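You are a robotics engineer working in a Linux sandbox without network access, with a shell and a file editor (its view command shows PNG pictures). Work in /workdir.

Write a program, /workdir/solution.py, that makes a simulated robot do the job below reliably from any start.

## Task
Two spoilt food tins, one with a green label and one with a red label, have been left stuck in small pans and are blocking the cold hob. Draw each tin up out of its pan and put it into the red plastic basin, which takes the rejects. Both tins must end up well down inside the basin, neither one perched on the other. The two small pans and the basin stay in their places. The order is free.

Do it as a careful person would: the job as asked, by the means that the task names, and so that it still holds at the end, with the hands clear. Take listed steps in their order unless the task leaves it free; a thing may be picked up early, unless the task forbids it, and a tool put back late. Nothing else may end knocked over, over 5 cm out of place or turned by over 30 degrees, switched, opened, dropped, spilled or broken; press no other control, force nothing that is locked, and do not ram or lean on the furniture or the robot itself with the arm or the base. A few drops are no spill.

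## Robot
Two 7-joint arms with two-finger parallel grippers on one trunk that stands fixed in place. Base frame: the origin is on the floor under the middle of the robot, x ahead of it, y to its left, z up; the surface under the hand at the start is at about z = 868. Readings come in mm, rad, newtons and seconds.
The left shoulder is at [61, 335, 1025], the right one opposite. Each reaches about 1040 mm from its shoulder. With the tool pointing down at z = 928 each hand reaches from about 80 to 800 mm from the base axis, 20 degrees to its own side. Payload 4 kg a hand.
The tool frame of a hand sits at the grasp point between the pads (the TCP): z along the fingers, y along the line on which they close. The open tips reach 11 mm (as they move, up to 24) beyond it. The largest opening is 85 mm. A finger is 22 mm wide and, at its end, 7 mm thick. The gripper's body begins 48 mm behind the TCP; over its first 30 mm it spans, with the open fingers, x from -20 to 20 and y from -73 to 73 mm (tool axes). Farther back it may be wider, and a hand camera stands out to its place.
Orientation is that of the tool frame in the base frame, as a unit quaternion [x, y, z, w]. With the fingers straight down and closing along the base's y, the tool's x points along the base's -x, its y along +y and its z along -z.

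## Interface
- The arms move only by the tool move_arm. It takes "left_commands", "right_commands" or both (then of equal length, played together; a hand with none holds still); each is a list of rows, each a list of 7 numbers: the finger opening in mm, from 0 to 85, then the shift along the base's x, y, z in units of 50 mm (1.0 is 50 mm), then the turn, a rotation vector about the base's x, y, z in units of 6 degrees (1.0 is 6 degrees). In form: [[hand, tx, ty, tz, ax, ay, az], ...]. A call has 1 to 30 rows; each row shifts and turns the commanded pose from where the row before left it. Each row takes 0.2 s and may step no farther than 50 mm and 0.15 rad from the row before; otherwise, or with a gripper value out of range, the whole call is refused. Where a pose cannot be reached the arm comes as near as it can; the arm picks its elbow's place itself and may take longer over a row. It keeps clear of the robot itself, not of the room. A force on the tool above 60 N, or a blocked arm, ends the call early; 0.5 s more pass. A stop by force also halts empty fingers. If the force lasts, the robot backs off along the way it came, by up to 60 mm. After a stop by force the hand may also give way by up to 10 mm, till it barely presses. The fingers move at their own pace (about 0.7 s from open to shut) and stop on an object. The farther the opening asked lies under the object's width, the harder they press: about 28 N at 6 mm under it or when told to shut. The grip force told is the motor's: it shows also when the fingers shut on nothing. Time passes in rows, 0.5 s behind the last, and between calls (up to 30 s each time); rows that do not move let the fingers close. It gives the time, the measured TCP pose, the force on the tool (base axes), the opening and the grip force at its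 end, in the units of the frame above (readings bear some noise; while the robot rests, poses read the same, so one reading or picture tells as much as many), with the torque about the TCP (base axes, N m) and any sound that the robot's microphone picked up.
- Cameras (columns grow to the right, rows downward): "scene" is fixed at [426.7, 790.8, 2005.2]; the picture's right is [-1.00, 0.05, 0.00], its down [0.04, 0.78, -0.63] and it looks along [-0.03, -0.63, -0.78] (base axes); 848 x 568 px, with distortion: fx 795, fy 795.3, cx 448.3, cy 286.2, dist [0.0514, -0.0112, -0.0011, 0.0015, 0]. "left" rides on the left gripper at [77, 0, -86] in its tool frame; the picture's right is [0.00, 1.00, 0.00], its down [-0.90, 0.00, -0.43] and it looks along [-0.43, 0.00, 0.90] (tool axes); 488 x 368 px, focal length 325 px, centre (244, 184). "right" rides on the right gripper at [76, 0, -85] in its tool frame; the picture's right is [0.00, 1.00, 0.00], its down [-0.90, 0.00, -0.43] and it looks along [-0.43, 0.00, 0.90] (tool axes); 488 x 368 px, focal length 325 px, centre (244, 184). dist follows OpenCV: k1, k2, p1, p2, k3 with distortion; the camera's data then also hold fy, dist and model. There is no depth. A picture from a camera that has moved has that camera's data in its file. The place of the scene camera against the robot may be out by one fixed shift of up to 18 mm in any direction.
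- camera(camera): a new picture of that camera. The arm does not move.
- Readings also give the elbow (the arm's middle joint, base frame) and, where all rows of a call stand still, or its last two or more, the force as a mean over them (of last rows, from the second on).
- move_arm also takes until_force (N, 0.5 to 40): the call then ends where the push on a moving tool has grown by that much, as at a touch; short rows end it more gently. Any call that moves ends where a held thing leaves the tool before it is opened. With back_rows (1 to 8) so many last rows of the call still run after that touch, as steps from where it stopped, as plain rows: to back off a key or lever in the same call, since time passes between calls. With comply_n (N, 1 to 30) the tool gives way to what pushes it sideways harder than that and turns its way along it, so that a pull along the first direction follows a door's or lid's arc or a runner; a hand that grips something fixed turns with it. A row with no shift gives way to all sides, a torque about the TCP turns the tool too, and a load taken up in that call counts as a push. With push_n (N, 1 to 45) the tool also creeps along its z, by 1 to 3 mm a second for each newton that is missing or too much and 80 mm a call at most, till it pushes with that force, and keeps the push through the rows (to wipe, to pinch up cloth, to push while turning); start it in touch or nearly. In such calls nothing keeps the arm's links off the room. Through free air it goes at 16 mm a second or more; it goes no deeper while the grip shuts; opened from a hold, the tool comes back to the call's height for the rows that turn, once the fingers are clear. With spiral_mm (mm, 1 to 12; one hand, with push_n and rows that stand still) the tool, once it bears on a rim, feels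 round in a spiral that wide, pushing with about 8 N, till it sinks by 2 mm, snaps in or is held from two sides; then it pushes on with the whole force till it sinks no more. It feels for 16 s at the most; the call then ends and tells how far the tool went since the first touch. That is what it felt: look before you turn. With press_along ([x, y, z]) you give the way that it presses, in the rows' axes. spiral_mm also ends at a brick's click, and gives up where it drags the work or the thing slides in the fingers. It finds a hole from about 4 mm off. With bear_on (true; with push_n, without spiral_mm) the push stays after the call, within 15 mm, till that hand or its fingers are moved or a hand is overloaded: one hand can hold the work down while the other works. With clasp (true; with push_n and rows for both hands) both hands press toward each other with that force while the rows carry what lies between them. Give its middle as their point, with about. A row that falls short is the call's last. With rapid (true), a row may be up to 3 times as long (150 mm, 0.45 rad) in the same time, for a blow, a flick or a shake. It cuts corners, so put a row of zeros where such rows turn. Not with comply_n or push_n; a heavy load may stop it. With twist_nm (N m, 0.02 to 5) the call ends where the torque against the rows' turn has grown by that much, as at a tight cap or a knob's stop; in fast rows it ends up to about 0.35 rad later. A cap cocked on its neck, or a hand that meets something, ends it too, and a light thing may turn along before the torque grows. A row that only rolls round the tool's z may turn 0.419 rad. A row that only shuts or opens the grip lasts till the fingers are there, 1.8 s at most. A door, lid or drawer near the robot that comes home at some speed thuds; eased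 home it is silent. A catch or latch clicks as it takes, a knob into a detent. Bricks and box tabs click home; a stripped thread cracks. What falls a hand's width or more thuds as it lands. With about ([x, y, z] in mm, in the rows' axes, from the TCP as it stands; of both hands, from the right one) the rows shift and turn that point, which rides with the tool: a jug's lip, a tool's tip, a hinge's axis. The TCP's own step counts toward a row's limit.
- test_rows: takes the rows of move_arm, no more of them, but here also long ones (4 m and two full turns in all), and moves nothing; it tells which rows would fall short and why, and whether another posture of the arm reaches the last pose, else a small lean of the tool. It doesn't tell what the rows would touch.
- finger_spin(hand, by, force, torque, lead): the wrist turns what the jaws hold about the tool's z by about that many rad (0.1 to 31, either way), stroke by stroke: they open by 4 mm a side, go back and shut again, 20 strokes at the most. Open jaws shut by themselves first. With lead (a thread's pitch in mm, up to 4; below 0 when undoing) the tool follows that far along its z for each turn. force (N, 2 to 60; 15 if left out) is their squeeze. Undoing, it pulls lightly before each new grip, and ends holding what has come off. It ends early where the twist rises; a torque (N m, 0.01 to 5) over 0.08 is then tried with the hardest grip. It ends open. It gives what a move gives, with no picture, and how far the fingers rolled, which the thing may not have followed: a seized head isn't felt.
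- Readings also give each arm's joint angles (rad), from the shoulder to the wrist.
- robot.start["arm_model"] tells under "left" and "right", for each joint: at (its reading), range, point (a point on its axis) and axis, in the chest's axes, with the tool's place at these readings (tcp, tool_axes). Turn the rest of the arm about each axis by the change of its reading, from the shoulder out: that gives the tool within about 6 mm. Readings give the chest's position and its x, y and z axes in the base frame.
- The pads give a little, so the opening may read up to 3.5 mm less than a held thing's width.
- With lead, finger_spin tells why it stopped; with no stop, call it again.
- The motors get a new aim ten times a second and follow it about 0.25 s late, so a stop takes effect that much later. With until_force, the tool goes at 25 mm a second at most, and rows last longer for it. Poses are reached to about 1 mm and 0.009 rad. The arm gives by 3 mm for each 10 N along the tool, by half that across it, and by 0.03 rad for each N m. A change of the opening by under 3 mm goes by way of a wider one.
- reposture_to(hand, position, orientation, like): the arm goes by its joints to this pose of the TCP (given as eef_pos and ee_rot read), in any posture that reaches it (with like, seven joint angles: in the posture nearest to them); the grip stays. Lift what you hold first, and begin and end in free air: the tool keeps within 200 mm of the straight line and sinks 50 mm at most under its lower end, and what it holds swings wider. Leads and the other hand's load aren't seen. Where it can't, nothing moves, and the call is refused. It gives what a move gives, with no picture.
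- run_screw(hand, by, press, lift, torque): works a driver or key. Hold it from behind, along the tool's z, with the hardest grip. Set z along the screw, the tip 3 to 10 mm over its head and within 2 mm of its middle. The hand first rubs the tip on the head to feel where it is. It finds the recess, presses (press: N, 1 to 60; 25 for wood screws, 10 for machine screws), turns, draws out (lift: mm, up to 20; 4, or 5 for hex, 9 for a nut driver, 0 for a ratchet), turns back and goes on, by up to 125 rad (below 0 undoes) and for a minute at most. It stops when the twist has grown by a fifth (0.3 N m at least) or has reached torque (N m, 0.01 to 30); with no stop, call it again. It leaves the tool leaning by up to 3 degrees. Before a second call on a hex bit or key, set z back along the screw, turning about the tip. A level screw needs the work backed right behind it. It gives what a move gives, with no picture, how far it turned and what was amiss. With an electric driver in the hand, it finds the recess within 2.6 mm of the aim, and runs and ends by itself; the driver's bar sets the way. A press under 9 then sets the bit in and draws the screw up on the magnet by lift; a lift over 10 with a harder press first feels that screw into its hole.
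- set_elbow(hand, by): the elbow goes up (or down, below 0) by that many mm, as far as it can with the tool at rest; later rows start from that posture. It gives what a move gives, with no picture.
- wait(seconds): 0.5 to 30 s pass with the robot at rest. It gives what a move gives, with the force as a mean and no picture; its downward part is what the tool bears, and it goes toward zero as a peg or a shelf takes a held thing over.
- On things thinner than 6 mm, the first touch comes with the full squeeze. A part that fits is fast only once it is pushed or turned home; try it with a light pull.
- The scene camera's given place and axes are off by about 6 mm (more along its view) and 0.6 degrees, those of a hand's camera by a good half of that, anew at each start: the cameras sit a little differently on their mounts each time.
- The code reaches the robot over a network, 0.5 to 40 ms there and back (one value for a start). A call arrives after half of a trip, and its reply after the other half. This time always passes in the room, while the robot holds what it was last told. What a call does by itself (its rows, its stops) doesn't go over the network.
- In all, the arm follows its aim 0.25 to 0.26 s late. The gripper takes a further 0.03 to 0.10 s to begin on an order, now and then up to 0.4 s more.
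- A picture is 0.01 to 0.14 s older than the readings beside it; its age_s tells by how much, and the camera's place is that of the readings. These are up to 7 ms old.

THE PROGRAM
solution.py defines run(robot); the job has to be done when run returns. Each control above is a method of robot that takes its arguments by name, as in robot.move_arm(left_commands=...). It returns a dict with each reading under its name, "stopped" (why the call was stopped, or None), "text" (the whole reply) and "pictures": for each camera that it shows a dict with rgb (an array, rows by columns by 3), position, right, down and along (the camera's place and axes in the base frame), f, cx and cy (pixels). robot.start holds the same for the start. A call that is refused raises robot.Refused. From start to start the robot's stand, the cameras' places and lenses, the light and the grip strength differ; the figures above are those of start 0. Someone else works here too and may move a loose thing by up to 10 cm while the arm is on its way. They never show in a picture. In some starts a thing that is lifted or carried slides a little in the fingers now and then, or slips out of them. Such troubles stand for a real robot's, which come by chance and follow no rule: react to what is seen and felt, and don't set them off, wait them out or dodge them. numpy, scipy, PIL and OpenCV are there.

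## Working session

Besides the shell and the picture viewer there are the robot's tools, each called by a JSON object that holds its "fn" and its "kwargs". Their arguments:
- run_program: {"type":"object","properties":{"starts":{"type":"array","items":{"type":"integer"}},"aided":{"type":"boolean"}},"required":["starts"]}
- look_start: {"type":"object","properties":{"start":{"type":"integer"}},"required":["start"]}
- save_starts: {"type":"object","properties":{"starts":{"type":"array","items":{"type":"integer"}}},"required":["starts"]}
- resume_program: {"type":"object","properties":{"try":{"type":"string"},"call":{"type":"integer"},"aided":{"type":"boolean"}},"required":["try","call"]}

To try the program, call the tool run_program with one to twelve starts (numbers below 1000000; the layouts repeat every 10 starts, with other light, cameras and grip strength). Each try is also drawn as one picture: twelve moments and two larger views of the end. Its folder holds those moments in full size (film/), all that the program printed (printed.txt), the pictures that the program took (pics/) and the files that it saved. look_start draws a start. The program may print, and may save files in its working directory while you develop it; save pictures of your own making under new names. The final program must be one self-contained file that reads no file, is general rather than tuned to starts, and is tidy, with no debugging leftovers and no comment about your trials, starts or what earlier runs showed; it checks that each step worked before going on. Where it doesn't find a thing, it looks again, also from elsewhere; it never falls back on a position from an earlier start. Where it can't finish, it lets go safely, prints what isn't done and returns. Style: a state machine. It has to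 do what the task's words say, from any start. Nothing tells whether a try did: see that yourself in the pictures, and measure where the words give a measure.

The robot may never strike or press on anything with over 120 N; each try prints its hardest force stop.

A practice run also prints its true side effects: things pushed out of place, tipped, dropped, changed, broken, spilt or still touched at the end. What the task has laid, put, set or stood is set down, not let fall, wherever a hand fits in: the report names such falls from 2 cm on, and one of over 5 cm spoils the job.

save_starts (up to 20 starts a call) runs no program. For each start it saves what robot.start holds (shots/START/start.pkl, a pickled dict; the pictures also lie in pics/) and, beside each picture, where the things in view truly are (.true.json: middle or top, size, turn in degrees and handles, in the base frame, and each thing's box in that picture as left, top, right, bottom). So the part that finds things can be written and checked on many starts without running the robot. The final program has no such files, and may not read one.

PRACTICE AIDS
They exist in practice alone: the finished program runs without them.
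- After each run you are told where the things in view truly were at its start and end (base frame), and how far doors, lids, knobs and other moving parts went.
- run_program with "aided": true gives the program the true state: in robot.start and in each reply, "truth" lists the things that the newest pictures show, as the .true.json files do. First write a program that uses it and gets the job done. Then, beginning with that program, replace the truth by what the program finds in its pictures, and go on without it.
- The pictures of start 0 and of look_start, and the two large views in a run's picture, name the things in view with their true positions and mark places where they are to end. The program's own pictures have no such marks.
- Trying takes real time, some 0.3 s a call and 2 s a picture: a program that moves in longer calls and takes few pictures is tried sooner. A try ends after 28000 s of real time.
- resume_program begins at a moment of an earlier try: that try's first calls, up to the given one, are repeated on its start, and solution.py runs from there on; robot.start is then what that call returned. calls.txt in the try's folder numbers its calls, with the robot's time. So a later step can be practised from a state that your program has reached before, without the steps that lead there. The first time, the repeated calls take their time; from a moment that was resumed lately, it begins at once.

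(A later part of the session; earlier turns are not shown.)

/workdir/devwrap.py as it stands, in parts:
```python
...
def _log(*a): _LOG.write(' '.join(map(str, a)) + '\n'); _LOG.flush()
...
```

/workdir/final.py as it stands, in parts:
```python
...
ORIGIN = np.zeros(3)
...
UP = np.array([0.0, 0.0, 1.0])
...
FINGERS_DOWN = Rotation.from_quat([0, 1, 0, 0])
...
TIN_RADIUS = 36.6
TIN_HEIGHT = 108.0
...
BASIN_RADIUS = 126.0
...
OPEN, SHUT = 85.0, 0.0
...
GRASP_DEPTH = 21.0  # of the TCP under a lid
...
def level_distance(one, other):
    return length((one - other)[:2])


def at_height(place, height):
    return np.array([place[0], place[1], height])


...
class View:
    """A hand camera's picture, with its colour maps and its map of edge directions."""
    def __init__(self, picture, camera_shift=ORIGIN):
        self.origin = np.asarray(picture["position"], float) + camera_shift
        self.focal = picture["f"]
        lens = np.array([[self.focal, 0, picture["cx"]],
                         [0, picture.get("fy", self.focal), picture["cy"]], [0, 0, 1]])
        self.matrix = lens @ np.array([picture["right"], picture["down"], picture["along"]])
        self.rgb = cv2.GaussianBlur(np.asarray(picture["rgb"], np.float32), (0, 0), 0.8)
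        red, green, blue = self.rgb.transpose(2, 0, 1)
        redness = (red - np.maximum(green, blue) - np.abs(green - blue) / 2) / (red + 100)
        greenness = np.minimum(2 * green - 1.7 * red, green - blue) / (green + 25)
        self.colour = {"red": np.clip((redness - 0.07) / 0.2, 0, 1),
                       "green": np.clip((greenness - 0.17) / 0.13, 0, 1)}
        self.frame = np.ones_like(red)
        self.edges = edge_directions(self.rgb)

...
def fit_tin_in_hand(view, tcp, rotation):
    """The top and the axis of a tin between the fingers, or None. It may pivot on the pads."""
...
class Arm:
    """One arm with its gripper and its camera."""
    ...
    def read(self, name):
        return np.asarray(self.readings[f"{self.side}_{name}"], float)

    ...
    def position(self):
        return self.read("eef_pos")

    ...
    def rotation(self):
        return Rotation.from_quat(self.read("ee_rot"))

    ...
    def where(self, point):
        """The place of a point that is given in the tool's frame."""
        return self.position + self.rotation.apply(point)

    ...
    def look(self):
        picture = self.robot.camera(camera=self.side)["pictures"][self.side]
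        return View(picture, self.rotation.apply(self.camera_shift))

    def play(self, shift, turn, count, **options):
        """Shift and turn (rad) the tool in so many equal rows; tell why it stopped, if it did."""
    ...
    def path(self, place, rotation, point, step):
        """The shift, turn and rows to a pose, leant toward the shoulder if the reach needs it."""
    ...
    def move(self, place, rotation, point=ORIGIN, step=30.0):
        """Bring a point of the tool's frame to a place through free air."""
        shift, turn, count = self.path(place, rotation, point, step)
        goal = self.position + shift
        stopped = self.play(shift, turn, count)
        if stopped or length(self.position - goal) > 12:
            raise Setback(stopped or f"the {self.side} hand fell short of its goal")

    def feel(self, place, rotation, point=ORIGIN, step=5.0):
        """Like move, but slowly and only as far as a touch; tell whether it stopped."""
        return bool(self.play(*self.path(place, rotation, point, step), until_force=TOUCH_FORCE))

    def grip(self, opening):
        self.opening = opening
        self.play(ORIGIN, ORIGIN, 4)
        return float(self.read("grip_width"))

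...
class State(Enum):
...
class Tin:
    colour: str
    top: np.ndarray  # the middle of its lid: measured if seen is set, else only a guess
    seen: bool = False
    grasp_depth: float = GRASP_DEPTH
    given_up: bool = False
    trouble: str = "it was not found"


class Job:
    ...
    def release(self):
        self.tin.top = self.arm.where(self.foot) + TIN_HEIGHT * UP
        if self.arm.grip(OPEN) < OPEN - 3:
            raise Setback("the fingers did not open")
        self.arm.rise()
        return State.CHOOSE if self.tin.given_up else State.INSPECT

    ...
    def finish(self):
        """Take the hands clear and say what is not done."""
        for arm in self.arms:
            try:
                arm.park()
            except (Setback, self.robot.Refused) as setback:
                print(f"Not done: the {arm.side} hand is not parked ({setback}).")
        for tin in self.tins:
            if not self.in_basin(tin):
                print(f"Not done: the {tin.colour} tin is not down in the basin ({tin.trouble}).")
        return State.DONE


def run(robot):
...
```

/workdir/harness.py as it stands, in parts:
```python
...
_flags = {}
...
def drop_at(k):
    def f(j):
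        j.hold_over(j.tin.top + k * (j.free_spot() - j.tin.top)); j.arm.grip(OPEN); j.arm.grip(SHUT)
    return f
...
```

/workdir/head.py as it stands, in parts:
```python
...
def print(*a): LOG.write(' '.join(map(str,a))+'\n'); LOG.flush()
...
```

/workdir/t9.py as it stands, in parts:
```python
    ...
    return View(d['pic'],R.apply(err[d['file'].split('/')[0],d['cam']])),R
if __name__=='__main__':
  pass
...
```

{"fn": "resume_program", "kwargs": {"try": "013_start107", "call": 26}}

```text
start 107: the program crashed; ended at 37 s after 0 calls; force stops 0; side effects: tin was dropped, not set down; food tin was let fall 11 cm into its place; picture: runs/014_start107/film.png
truly, at the start (base frame, mm): food tin middle [477.0, 233.0, 970.0], turned 180.0 degrees; plastic basin middle [570.0, 20.0, 958.0], turned 180.0 degrees; food tin middle [478.0, -235.0, 970.0], turned 180.0 degrees; steel milk pot middle [477.0, 233.0, 952.0], turned 180.0 degrees; old milk pan middle [478.0, -197.0, 964.0], turned 180.0 degrees; large burner cap middle [482.0, 242.0, 896.0], turned 180.0 degrees; simmer ring knob middle [354.0, -98.0, 876.0], turned to 0.0 degrees (shut 0.0, open 170.0); small ring knob middle [354.0, -170.0, 876.0], turned to 0.0 degrees (shut 0.0, open 170.0); wok ring knob middle [354.0, -23.0, 876.0], turned to 0.0 degrees (shut 0.0, open 170.0); medium ring knob middle [354.0, 120.0, 876.0], turned to 0.0 degrees (shut 0.0, open 170.0); hob spark button middle [359.0, -235.0, 872.0], slid to -0.0 (shut 0.0, open 4.0); large ring knob middle [354.0, 49.0, 876.0], turned to 0.0 degrees (shut 0.0, open 170.0); near pan support middle [574.0, 239.0, 890.0], turned 180.0 degrees; wok pan support middle [563.0, 20.0, 890.0], turned 180.0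 degrees; far pan support middle [574.0, -229.0, 890.0], turned 180.0 degrees; medium burner cap middle [662.0, 245.0, 896.0], turned 180.0 degrees
truly, at the end (base frame, mm): food tin middle [578.0, 57.0, 970.0], turned 167.0 degrees; plastic basin middle [570.0, 20.0, 958.0], turned 180.0 degrees; food tin middle [478.0, -235.0, 970.0], turned 180.0 degrees; wok pan support middle [563.0, 20.0, 890.0], turned 180.0 degrees; steel milk pot middle [477.0, 233.0, 952.0], turned 180.0 degrees; old milk pan middle [478.0, -197.0, 964.0], turned 180.0 degrees; hob spark button middle [359.0, -235.0, 872.0], slid to -0.0 (shut 0.0, open 4.0); small ring knob middle [354.0, -170.0, 876.0], turned to 0.0 degrees (shut 0.0, open 170.0); near pan support middle [574.0, 239.0, 890.0], turned 180.0 degrees; hob plug middle [738.0, -6.0, 881.0], turned 162.0 degrees; large burner cap middle [482.0, 242.0, 896.0], turned 180.0 degrees; medium burner cap middle [662.0, 245.0, 896.0], turned 180.0 degrees; large ring knob middle [354.0, 49.0, 876.0], turned to 0.0 degrees (shut 0.0, open 170.0); medium ring knob middle [354.0, 120.0, 876.0], turned to 0.0 degrees (shut 0.0, open 170.0); simmer ring knob middle [354.0, -98.0, 876.0], turned to 0.0 degrees (shut 0.0, open 170.0); wok ring knob middle [354.0, -23.0, 876.0], turned to 0.0 degrees (shut 0.0, open 170.0)
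truly, parts that move: simmer ring knob turns from 0 (shut) to 170 (open) degrees: 0 at the start, 0 to 0 on the way, 0 at the end; small ring knob turns from 0 (shut) to 170 (open) degrees: 0 at the start, 0 to 0 on the way, 0 at the end; wok ring knob turns from 0 (shut) to 170 (open) degrees: 0 at the start, 0 to 0 on the way, 0 at the end; medium ring knob turns from 0 (shut) to 170 (open) degrees: 0 at the start, 0 to 0 on the way, 0 at the end; hob spark button slides from 0 (shut) to 4 (open) mm: -0 at the start, -0 to -0 on the way, -0 at the end; large ring knob turns from 0 (shut) to 170 (open) degrees: 0 at the start, 0 to 0 on the way, 0 at the end
None | 36.9 [573.5, 61.6, 1132.2] 71.2 2.1 [0.6, 0.7, 0.2]
Traceback (most recent call last):
  File "solution.py", line 4, in run
    print(r['text'].split('chest axes')[1][70:600])
          ~~~~~~~~~~~~~~~~~~~~~~~~~~~~~^^^
IndexError: list index out of range
```

```bash
cd /workdir && cp final.py solution.py
```

```text
(no output)
```

View /workdir/v/g107.png

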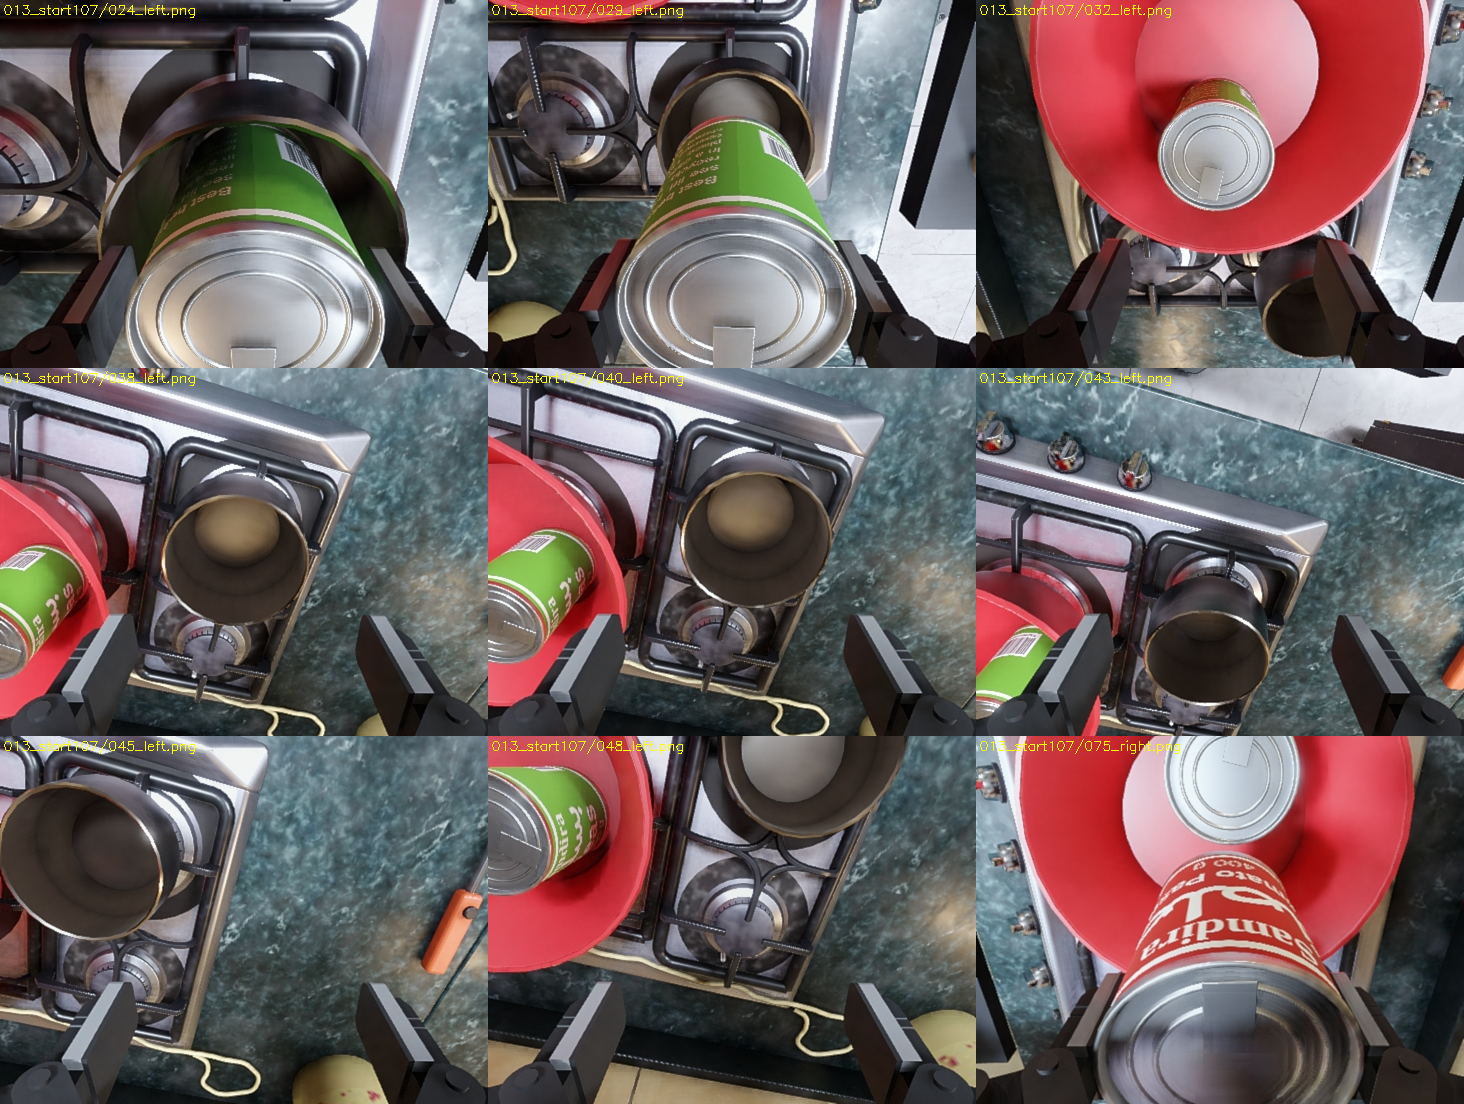

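```bash
cd /workdir && cat > t13.py <<'E'
# depth of the tin in the hand in all in-hand pictures of a run
import sys,glob,json,os
from final import *
from PIL import Image
np.set_printoptions(precision=1,suppress=True,linewidth=200)
def load(f):
    j=json.load(open(f.replace('.png','.json'))); j['rgb']=np.array(Image.open(f).convert('RGB')); return j
def tool(d,side,p):
    p0=load(f'{d}/pics/000_{side}.png')
    A0=np.array([p0['right'],p0['down'],p0['along']]).T; A=np.array([p['right'],p['down'],p['along']]).T
    R=Rotation.from_matrix(A@A0.T)*FINGERS_DOWN
    return np.array(p['position'])-R.apply([77,0,-86]),R
def one(d):
    out=[]
    for f in sorted(glob.glob(d+'/pics/*.png')):
        n,side=os.path.basename(f)[:-4].split('_')
        if side=='scene' or n=='000': continue
        p=load(f); tcp,R=tool(d,side,p)
        if abs(R.apply([1,0,0])[1])<0.95 or 1020<tcp[2]<1115: continue
        r=fit_tin_in_hand(View(p),tcp,R)
        out.append(('| %s '%side[0] if tcp[2]<1020 else '')+('--' if r is None else '%.1f'%(r[0][2]-tcp[2])))
    return d[5:]+' '+' '.join(out)
if __name__=='__main__':
    from multiprocessing import Pool
    cv2.setNumThreads(1)
    ds=[d for a in sys.argv[1:] for d in sorted(glob.glob(f'runs/{a}_start*'))]
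    for l in Pool(4).map(one,ds): print(l)
E
nproc; time python t13.py 005 006 008 010 013; grep -h "load" runs/00[568]_start*/log.txt | awk '$4>5{printf "%s ", $4}'
```

```text
2
005_start20 | l 26.8 26.1 | l 26.0 | r 31.8 30.2 | r 31.3
005_start21 | l 22.5 | l 19.8 14.8 | l 14.8 | r 28.7 27.6 | r 27.5
005_start22 | l 22.9 16.9 | l 14.5 | r 30.0 24.6 | r 23.7
006_start23 | l 19.2 17.6 13.1 | r 24.2 | r 24.7 20.9 21.3
006_start24 | l 22.1 20.8 21.2 | r 21.0 19.6 20.2
006_start25 | l 23.8 22.7 17.8 | r 32.1 32.0 32.0
006_start26 | l 16.4 15.8 16.2 | r 18.7 10.1 10.2
006_start27 | l 20.2 18.9 19.2 | r 31.3 30.5 30.6
006_start28 | l 20.0 18.9 19.3 | r 25.0 24.6 24.6
006_start29 | l 20.0 15.2 14.6 | r 18.8 17.3 17.5
006_start30 | l 20.5 | l 21.4 20.7 21.1 | r 26.0 25.5 25.5
006_start31 | l 19.2 17.6 18.1 | r 20.9 19.3 19.4
006_start32 | l 23.3 22.8 23.1 | r 21.9 20.0 20.0
006_start33 | l 22.6 21.1 21.9 | r 21.6 20.8 13.0
006_start34 | l 19.9 | l 19.3 17.8 18.2 | r 25.3 23.6 24.3
008_start35 | l 28.3 27.2 27.2 | r 21.8 20.1 15.6
008_start36 | l 27.8 26.7 27.0 | r 21.7 21.6 21.5
008_start37 | l 16.8 15.6 16.1 | r 17.9 16.9 17.4
008_start38 | l 25.5 24.3 24.8 | r 23.0 21.5 22.4
008_start39 | l 17.4 16.3 16.6 | r 22.1 20.2 13.7
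008_start40 | l 24.1 17.6 18.0 | r 20.7 19.8 20.2
008_start41 | l 29.3 28.3 28.7 | r 24.4 22.2 22.2
008_start42 | l 20.2 19.5 17.4 | r 24.8 24.0 20.2
008_start43 | l 22.9 21.7 18.6 | r 22.5 18.2 18.8
008_start44 | l 26.3 26.1 26.2 | r 27.6 26.6 26.7
008_start45 | l 23.0 21.6 22.0 | r 27.6 25.1 25.8
008_start46 | l 14.6 13.5 13.9 | r 21.0 18.4 19.1
010_start47 | l 26.7 25.0 24.8 | r 19.4 18.2 14.4
010_start48 | l 20.5 16.6 14.6 | r 25.3 20.0 21.1
010_start49 | l 20.3 19.5 19.9 | r 16.7 14.9 14.9
010_start50 | l 21.9 17.5 17.9 | r 20.6 19.6 16.4
010_start51 | l 16.7 15.8 16.1 | r 18.8 17.1 17.5
010_start52 | l 22.6 | l 23.0 22.5 22.0 | r 21.2 14.8 15.2
010_start53 | l 23.7 22.6 22.8 | r 22.4 20.6 20.6
010_start54 | l 19.5 18.1 18.8 | r 19.9 | r 19.9 19.0 18.6
010_start55 | l 15.5 | l 13.1 11.7 8.0 | r 21.8 | r 21.9 20.0 20.2
010_start56 | l 21.1 19.7 20.0 | r 22.4 20.1 20.2
010_start57 | l 25.3 24.2 24.5 | r 17.6 15.5 15.4
010_start58 | l 21.5 20.2 20.4 | r 22.8 | r 22.5 21.2 21.5
013_start100 | l 23.0 22.0 22.4 | r 18.0 15.8 17.2
013_start102 | l 13.1 11.7 12.4 | r 21.4 19.6 17.9
013_start103 | l 21.4 20.3 20.5 | r 26.1 24.3 24.3
013_start105 | l 22.9 22.0 22.4 | r 29.7 28.6 29.1
013_start107 | l 20.3 11.8 -15.4 | r 22.2 20.8 21.0
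013_start108 | l 23.9 | l 26.0 24.0 18.0 | r 22.1 19.8 17.7
013_start109 | l 27.6 26.8 26.7 | r 22.1 | r 23.5 22.9 21.9
013_start110 | l 15.4 | l 16.9 | l 15.1 11.5 11.9 | r 22.6 21.1 21.4
013_start112 | l 21.4 20.5 21.0 | r 18.1 16.0 16.1
013_start113 | l 26.5 25.5 26.5 | r 21.3 19.7 19.8
013_start114 | l 21.9 21.2 21.6 | r 26.0 25.1 25.0
013_start117 | l 19.2 15.3 15.5 | r 24.0 23.0 19.3
26.9 27.2 29.1 34.1 35.0 30.7 31.2 36.6 23.9 36.1 22.7 22.4 27.3 27.9 23.7 23.4 29.1 28.4 36.0 36.1 40.2 40.1 18.2 22.8 22.9 31.6 31.5 40.5 40.7 23.8 23.6 19.1 25.0 24.8 28.5 28.4 45.0 44.7 36.8 35.9 37.2 37.3 37.5 37.5 43.0 44.6 30.4 30.4 24.9 24.7 31.5 31.4 32.6 32.5 36.7 36.8 28.6 28.2 
real	1m40.293s
user	3m2.477s
sys	0m5.182s
```

```bash
cd /workdir && cat final.py > solution.py && cat >> solution.py <<'E'

def run(robot):
    np.set_printoptions(precision=2, suppress=True)
    a = Arm(robot, 'left'); a.opening = SHUT
    def rep(tag):
        w = a.load(); p = fit_tin_in_hand(a.look(), a.position, a.rotation)
        print(tag, a.readings['time_s'], a.position, 'w', a.read('grip_width'), 'F', a.read('grip_force'), 'load %.1f' % w, None if p is None else (p[0] - a.position, p[1]))
    rep('rest'); rep('rest'); rep('rest')
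    print(a.play(np.array([573, 62, 1130]) - a.position, ORIGIN, 10))
    rep('over basin'); rep('rest')
E
```

```text
(no output)
```

{"fn": "resume_program", "kwargs": {"try": "013_start107", "call": 23}}

```text
start 107: the program ran to its end; ended at 44 s after 11 calls; force stops 0; side effects: tin was dropped, not set down; food tin was let fall 10 cm into its place; picture: runs/015_start107/film.png
truly, at the start (base frame, mm): food tin middle [477.0, 233.0, 970.0], turned 180.0 degrees; plastic basin middle [570.0, 20.0, 958.0], turned 180.0 degrees; food tin middle [478.0, -235.0, 970.0], turned 180.0 degrees; steel milk pot middle [477.0, 233.0, 952.0], turned 180.0 degrees; old milk pan middle [478.0, -197.0, 964.0], turned 180.0 degrees; large burner cap middle [482.0, 242.0, 896.0], turned 180.0 degrees; simmer ring knob middle [354.0, -98.0, 876.0], turned to 0.0 degrees (shut 0.0, open 170.0); small ring knob middle [354.0, -170.0, 876.0], turned to 0.0 degrees (shut 0.0, open 170.0); wok ring knob middle [354.0, -23.0, 876.0], turned to 0.0 degrees (shut 0.0, open 170.0); medium ring knob middle [354.0, 120.0, 876.0], turned to 0.0 degrees (shut 0.0, open 170.0); hob spark button middle [359.0, -235.0, 872.0], slid to -0.0 (shut 0.0, open 4.0); large ring knob middle [354.0, 49.0, 876.0], turned to 0.0 degrees (shut 0.0, open 170.0); near pan support middle [574.0, 239.0, 890.0], turned 180.0 degrees; wok pan support middle [563.0, 20.0, 890.0], turned 180.0 degrees; far pan support middle [574.0, -229.0, 890.0], turned 180.0 degrees; medium burner cap middle [662.0, 245.0, 896.0], turned 180.0 degrees
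truly, at the end (base frame, mm): food tin middle [528.0, 68.0, 981.0], turned 156.0 degrees; plastic basin middle [570.0, 20.0, 958.0], turned -180.0 degrees; food tin middle [478.0, -235.0, 970.0], turned 180.0 degrees; wok pan support middle [563.0, 20.0, 890.0], turned 180.0 degrees; steel milk pot middle [477.0, 233.0, 952.0], turned 180.0 degrees; old milk pan middle [478.0, -197.0, 964.0], turned 180.0 degrees; hob spark button middle [359.0, -235.0, 872.0], slid to -0.0 (shut 0.0, open 4.0); small ring knob middle [354.0, -170.0, 876.0], turned to 0.0 degrees (shut 0.0, open 170.0); near pan support middle [574.0, 239.0, 890.0], turned 180.0 degrees; hob plug middle [738.0, -6.0, 881.0], turned 162.0 degrees; large burner cap middle [482.0, 242.0, 896.0], turned 180.0 degrees; medium burner cap middle [662.0, 245.0, 896.0], turned 180.0 degrees; large ring knob middle [354.0, 49.0, 876.0], turned to 0.0 degrees (shut 0.0, open 170.0); medium ring knob middle [354.0, 120.0, 876.0], turned to 0.0 degrees (shut 0.0, open 170.0); simmer ring knob middle [354.0, -98.0, 876.0], turned to 0.0 degrees (shut 0.0, open 170.0); wok ring knob middle [354.0, -23.0, 876.0], turned to 0.0 degrees (shut 0.0, open 170.0)
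truly, parts that move: simmer ring knob turns from 0 (shut) to 170 (open) degrees: 0 at the start, 0 to 0 on the way, 0 at the end; small ring knob turns from 0 (shut) to 170 (open) degrees: 0 at the start, 0 to 0 on the way, 0 at the end; wok ring knob turns from 0 (shut) to 170 (open) degrees: 0 at the start, 0 to 0 on the way, 0 at the end; medium ring knob turns from 0 (shut) to 170 (open) degrees: 0 at the start, 0 to 0 on the way, 0 at the end; hob spark button slides from 0 (shut) to 4 (open) mm: -0 at the start, -0 to -0 on the way, -0 at the end; large ring knob turns from 0 (shut) to 170 (open) degrees: 0 at the start, 0 to 0 on the way, 0 at the end
rest 34.5 [ 478.3  233.3 1130.6] w 74.0 F 26.6 load 4.8 (array([-0.61,  3.76, 12.72]), array([-0.  ,  0.01,  1.  ]))
rest 36.0 [ 478.3  233.3 1130.6] w 74.0 F 26.5 load 4.2 (array([-0.62,  3.78, 12.71]), array([-0.,  0.,  1.]))
rest 37.6 [ 478.3  233.3 1130.6] w 74.0 F 26.3 load 4.7 (array([-0.61,  3.76, 12.71]), array([-0.,  0.,  1.]))
None
over basin 41.9 [ 575.    62.7 1130.4] w 0.1 F 21.3 load 0.2 (array([19.5 , -8.55,  6.3 ]), array([-0.  , -0.4 ,  0.92]))
rest 44.2 [ 575.    62.7 1130.3] w 0.1 F 20.8 load 0.1 None
```

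```bash
cd /workdir && cp final.py solution.py
```

```text
(no output)
```

```bash
cd /workdir && cat final.py > solution.py && cat >> solution.py <<'E'

def run(robot):
    np.set_printoptions(precision=1, suppress=True)
    a = Arm(robot, 'left'); p0, R = a.position, a.rotation
    for d in (9, 5, 1, -3, -7):
        a.move(at_height(p0, 1024 - d), R); w0 = a.grip(SHUT); z0 = a.position[2]
        s = a.play(12 * UP, ORIGIN, 1); w = a.load()
        p = fit_tin_in_hand(a.look(), a.position, a.rotation)
        print('depth %.1f' % (1024 - z0), 'w', w0, a.read('grip_width'), 'F', a.read('grip_force'), 'load %.1f' % w, s, None if p is None else p[0] - a.position)
        a.feel(at_height(p0, z0), R); a.grip(OPEN)
E
```

```text
(no output)
```

{"fn": "resume_program", "kwargs": {"try": "013_start107", "call": 19}}

```text
start 107: the program ran to its end; ended at 65 s after 35 calls; force stops 0; side effects: none; picture: runs/016_start107/film.png
truly, at the start (base frame, mm): food tin middle [477.0, 233.0, 970.0], turned 180.0 degrees; plastic basin middle [570.0, 20.0, 958.0], turned 180.0 degrees; food tin middle [478.0, -235.0, 970.0], turned 180.0 degrees; steel milk pot middle [477.0, 233.0, 952.0], turned 180.0 degrees; old milk pan middle [478.0, -197.0, 964.0], turned 180.0 degrees; large burner cap middle [482.0, 242.0, 896.0], turned 180.0 degrees; simmer ring knob middle [354.0, -98.0, 876.0], turned to 0.0 degrees (shut 0.0, open 170.0); small ring knob middle [354.0, -170.0, 876.0], turned to 0.0 degrees (shut 0.0, open 170.0); wok ring knob middle [354.0, -23.0, 876.0], turned to 0.0 degrees (shut 0.0, open 170.0); medium ring knob middle [354.0, 120.0, 876.0], turned to 0.0 degrees (shut 0.0, open 170.0); hob spark button middle [359.0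, -235.0, 872.0], slid to -0.0 (shut 0.0, open 4.0); large ring knob middle [354.0, 49.0, 876.0], turned to 0.0 degrees (shut 0.0, open 170.0); near pan support middle [574.0, 239.0, 890.0], turned 180.0 degrees; wok pan support middle [563.0, 20.0, 890.0], turned 180.0 degrees; far pan support middle [574.0, -229.0, 890.0], turned 180.0 degrees; medium burner cap middle [662.0, 245.0, 896.0], turned 180.0 degrees
truly, at the end (base frame, mm): food tin middle [479.0, 232.0, 970.0], turned -180.0 degrees; plastic basin middle [570.0, 20.0, 958.0], turned 180.0 degrees; food tin middle [478.0, -235.0, 970.0], turned 180.0 degrees; steel milk pot middle [477.0, 233.0, 952.0], turned 180.0 degrees; large burner cap middle [482.0, 242.0, 896.0], turned 180.0 degrees; near pan support middle [574.0, 239.0, 890.0], turned 180.0 degrees; medium burner cap middle [662.0, 245.0, 896.0], turned 180.0 degrees; medium ring knob middle [354.0, 120.0, 876.0], turned to 0.0 degrees (shut 0.0, open 170.0); old milk pan middle [478.0, -197.0, 964.0], turned 180.0 degrees; wok pan support middle [563.0, 20.0, 890.0], turned 180.0 degrees; hob spark button middle [359.0, -235.0, 872.0], slid to -0.0 (shut 0.0, open 4.0); small ring knob middle [354.0, -170.0, 876.0], turned to 0.0 degrees (shut 0.0, open 170.0); wok ring knob middle [354.0, -23.0, 876.0], turned to 0.0 degrees (shut 0.0, open 170.0); simmer ring knob middle [354.0, -98.0, 876.0], turned to 0.0 degrees (shut 0.0, open 170.0); hob cord middle [782.0, 297.0, 864.0]; far pan support middle [574.0, -229.0, 890.0], turned 180.0 degrees
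truly, parts that move: simmer ring knob turns from 0 (shut) to 170 (open) degrees: 0 at the start, 0 to 0 on the way, 0 at the end; small ring knob turns from 0 (shut) to 170 (open) degrees: 0 at the start, 0 to 0 on the way, 0 at the end; wok ring knob turns from 0 (shut) to 170 (open) degrees: 0 at the start, 0 to 0 on the way, 0 at the end; medium ring knob turns from 0 (shut) to 170 (open) degrees: 0 at the start, 0 to 0 on the way, 0 at the end; hob spark button slides from 0 (shut) to 4 (open) mm: -0 at the start, -0 to -0 on the way, -0 at the end; large ring knob turns from 0 (shut) to 170 (open) degrees: 0 at the start, 0 to 0 on the way, 0 at the end
depth 8.1 w 74.1 74.1 F 26.8 load 4.5 None [-0.6  2.3  7.5]
depth 4.2 w 74.2 74.2 F 26.4 load 4.4 None [-0.2  1.8  3.2]
depth 3.3 w 73.8 73.8 F 26.3 load 4.7 None [-0.6  1.2  2.8]
depth -4.0 w 73.9 73.9 F 26.7 load 4.6 None [-0.9  1.1 -4.4]
depth -7.8 w 73.9 73.9 F 27.0 load 4.5 None [-0.6  1.4 -8.3]
```

```bash
cd /workdir && cp final.py solution.py; python - <<'E'
import json,glob
seen=set()
for f in glob.glob('shots/107/**/*.true.json',recursive=True):
    j=json.load(open(f)); j=j if isinstance(j,list) else j.get('things',j)
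    for t in j:
        if any(k in t['name'] for k in ('milk','basin','tin')) and (t['name'],str(t.get('centre'))) not in seen:
            seen.add((t['name'],str(t.get('centre')))); print({k:v for k,v in t.items() if k!='box'})
E
```

```text
{'name': 'food tin', 'centre': [477.0, 233.0, 970.0], 'size': [74.0, 74.0, 108.0], 'yaw': 180.0, 'tilt': 0, 'foot_top_z': [916.0, 1024.0]}
{'name': 'plastic basin', 'centre': [570.0, 20.0, 958.0], 'size': [250.0, 250.0, 91.0], 'yaw': 180.0, 'tilt': 0, 'foot_top_z': [912.0, 1003.0]}
{'name': 'food tin', 'centre': [478.0, -235.0, 970.0], 'size': [74.0, 74.0, 108.0], 'yaw': 180.0, 'tilt': 0, 'foot_top_z': [916.0, 1024.0]}
{'name': 'steel milk pot', 'centre': [477.0, 233.0, 952.0], 'size': [124.0, 118.0, 80.0], 'yaw': 180.0, 'tilt': 0, 'foot_top_z': [912.0, 992.0]}
{'name': 'old milk pan', 'centre': [478.0, -197.0, 964.0], 'size': [110.0, 181.0, 104.0], 'yaw': 180.0, 'tilt': 0, 'foot_top_z': [912.0, 1016.0]}
```

```bash
cd /workdir && cp final.py final_v2.py && python - <<'E'
s=open('final.py').read()
def rep(a,b):
    global s
    assert s.count(a)==1,a
    s=s.replace(a,b)
rep('''    grasp_depth: float = GRASP_DEPTH
    given_up''','''    grasp_depth: float = GRASP_DEPTH
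    fell: bool = False  # it came to its place by a fall
    given_up''')
rep('''        self.tin.top = self.arm.where(self.foot) + TIN_HEIGHT * UP
        if self.arm.grip''','''        self.tin.top, self.tin.fell = self.arm.where(self.foot) + TIN_HEIGHT * UP, False
        if self.arm.grip''')
rep('''        self.arm.grip(OPEN)
        self.tin.seen = False
        return State.CHOOSE
''','''        if self.arm.opening == SHUT:
            print(f"The {self.tin.colour} tin slipped out of the fingers and fell.")
            self.tin.top, self.tin.fell = self.arm.position, True
        self.arm.grip(OPEN)
        self.tin.seen = False
        at_basin = level_distance(self.tin.top, self.basin) < BASIN_RADIUS + TIN_RADIUS
        return State.INSPECT if at_basin else State.CHOOSE
''')
rep('''is not down in the basin ({tin.trouble}).")
''','''is not down in the basin ({tin.trouble}).")
            elif tin.fell:
                print(f"Not done: the {tin.colour} tin fell into the basin and was not set down.")
''')
open('final.py','w').write(s)
E
awk 'length>100{print FILENAME": "FNR}' final.py
cp final.py solution.py
```

```text
(no output)
```

{"fn": "run_program", "kwargs": {"starts": [107]}}

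```text
start 107: the program ran to its end; ended at 144 s after 90 calls; force stops 0; side effects: none; picture: runs/017_start107/film.png
truly, at the start (base frame, mm): food tin middle [477.0, 233.0, 970.0], turned 180.0 degrees; plastic basin middle [570.0, 20.0, 958.0], turned 180.0 degrees; food tin middle [478.0, -235.0, 970.0], turned 180.0 degrees; steel milk pot middle [477.0, 233.0, 952.0], turned 180.0 degrees; old milk pan middle [478.0, -197.0, 964.0], turned 180.0 degrees; large burner cap middle [482.0, 242.0, 896.0], turned 180.0 degrees; simmer ring knob middle [354.0, -98.0, 876.0], turned to 0.0 degrees (shut 0.0, open 170.0); small ring knob middle [354.0, -170.0, 876.0], turned to 0.0 degrees (shut 0.0, open 170.0); wok ring knob middle [354.0, -23.0, 876.0], turned to 0.0 degrees (shut 0.0, open 170.0); medium ring knob middle [354.0, 120.0, 876.0], turned to 0.0 degrees (shut 0.0, open 170.0); hob spark button middle [359.0, -235.0, 872.0], slid to -0.0 (shut 0.0, open 4.0); large ring knob middle [354.0, 49.0, 876.0], turned to 0.0 degrees (shut 0.0, open 170.0); near pan support middle [574.0, 239.0, 890.0], turned 180.0 degrees; wok pan support middle [563.0, 20.0, 890.0], turned 180.0 degrees; far pan support middle [574.0, -229.0, 890.0], turned 180.0 degrees; medium burner cap middle [662.0, 245.0, 896.0], turned 180.0 degrees
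truly, at the end (base frame, mm): food tin middle [572.0, 64.0, 970.0], turned -173.0 degrees; plastic basin middle [570.0, 20.0, 958.0], turned 180.0 degrees; food tin middle [571.0, -21.0, 970.0], turned 175.0 degrees; steel milk pot middle [474.0, 232.0, 952.0], turned 180.0 degrees; old milk pan middle [478.0, -197.0, 964.0], turned 180.0 degrees; hob spark button middle [359.0, -235.0, 872.0], slid to -0.0 (shut 0.0, open 4.0); large burner cap middle [482.0, 242.0, 896.0], turned 180.0 degrees; small ring knob middle [354.0, -170.0, 876.0], turned to 0.0 degrees (shut 0.0, open 170.0); medium ring knob middle [354.0, 120.0, 876.0], turned to 0.0 degrees (shut 0.0, open 170.0); simmer ring knob middle [354.0, -98.0, 876.0], turned to 0.0 degrees (shut 0.0, open 170.0); near pan support middle [574.0, 239.0, 890.0], turned 180.0 degrees; far pan support middle [574.0, -229.0, 890.0], turned 180.0 degrees; fork middle [595.0, -515.0, 927.0], turned 180.0 degrees; large ring knob middle [354.0, 49.0, 876.0], turned to 0.0 degrees (shut 0.0, open 170.0); wok ring knob middle [354.0, -23.0, 876.0], turned to 0.0 degrees (shut 0.0, open 170.0); medium burner cap middle [662.0, 245.0, 896.0], turned 180.0 degrees
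truly, parts that move: simmer ring knob turns from 0 (shut) to 170 (open) degrees: 0 at the start, 0 to 0 on the way, 0 at the end; small ring knob turns from 0 (shut) to 170 (open) degrees: 0 at the start, 0 to 0 on the way, 0 at the end; wok ring knob turns from 0 (shut) to 170 (open) degrees: 0 at the start, 0 to 0 on the way, 0 at the end; medium ring knob turns from 0 (shut) to 170 (open) degrees: 0 at the start, 0 to 0 on the way, 0 at the end; hob spark button slides from 0 (shut) to 4 (open) mm: -0 at the start, -0 to -0 on the way, -0 at the end; large ring knob turns from 0 (shut) to 170 (open) degrees: 0 at the start, 0 to 0 on the way, 0 at the end
The green tin slipped out of the fingers and fell.
The green tin slipped out of the fingers and fell.
```

```bash
cd /workdir && cat > scen2.py <<'E'
import pickle as _pk
_n = [0]
def _look(self):
    r = self.robot.camera(camera=self.side); p = r["pictures"][self.side]
    if _n[0] or _flags.get('dropped'):
        _n[0] += 1
        q = dict(p); q['rgb'] = cv2.imencode('.png', np.asarray(p['rgb']))[1]
        _pk.dump(dict(pic=q, truth=r.get('truth'), shift=self.rotation.apply(self.camera_shift), tcp=self.position, rot=self.rotation.as_quat()), open('f%03d.pkl' % _n[0], 'wb'))
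        if _n[0] < 3: _log('   INJECT truth', [(t['centre'], t['tilt']) for t in r.get('truth') or [] if t['name'] == 'food tin'])
    return View(p, self.rotation.apply(self.camera_shift))
Arm.look = _look
def drop(k):
    def f(j):
        try: drop_at(k)(j)
        except Setback: pass
        _n[0] = max(_n[0], 1)
    return f
SCENARIOS = {
 0: {('green','CARRY',1): drop(1.0)},
 1: {('green','CARRY',1): drop(0.8)},
 2: {('red','CARRY',1): drop(0.8)},
 3: {('green','CARRY',1): drop(0.45)},
 4: {('red','CARRY',1): drop(0.5)},
}
E
cat final.py devwrap.py harness.py scen2.py > solution.py
```

```text
(no output)
```

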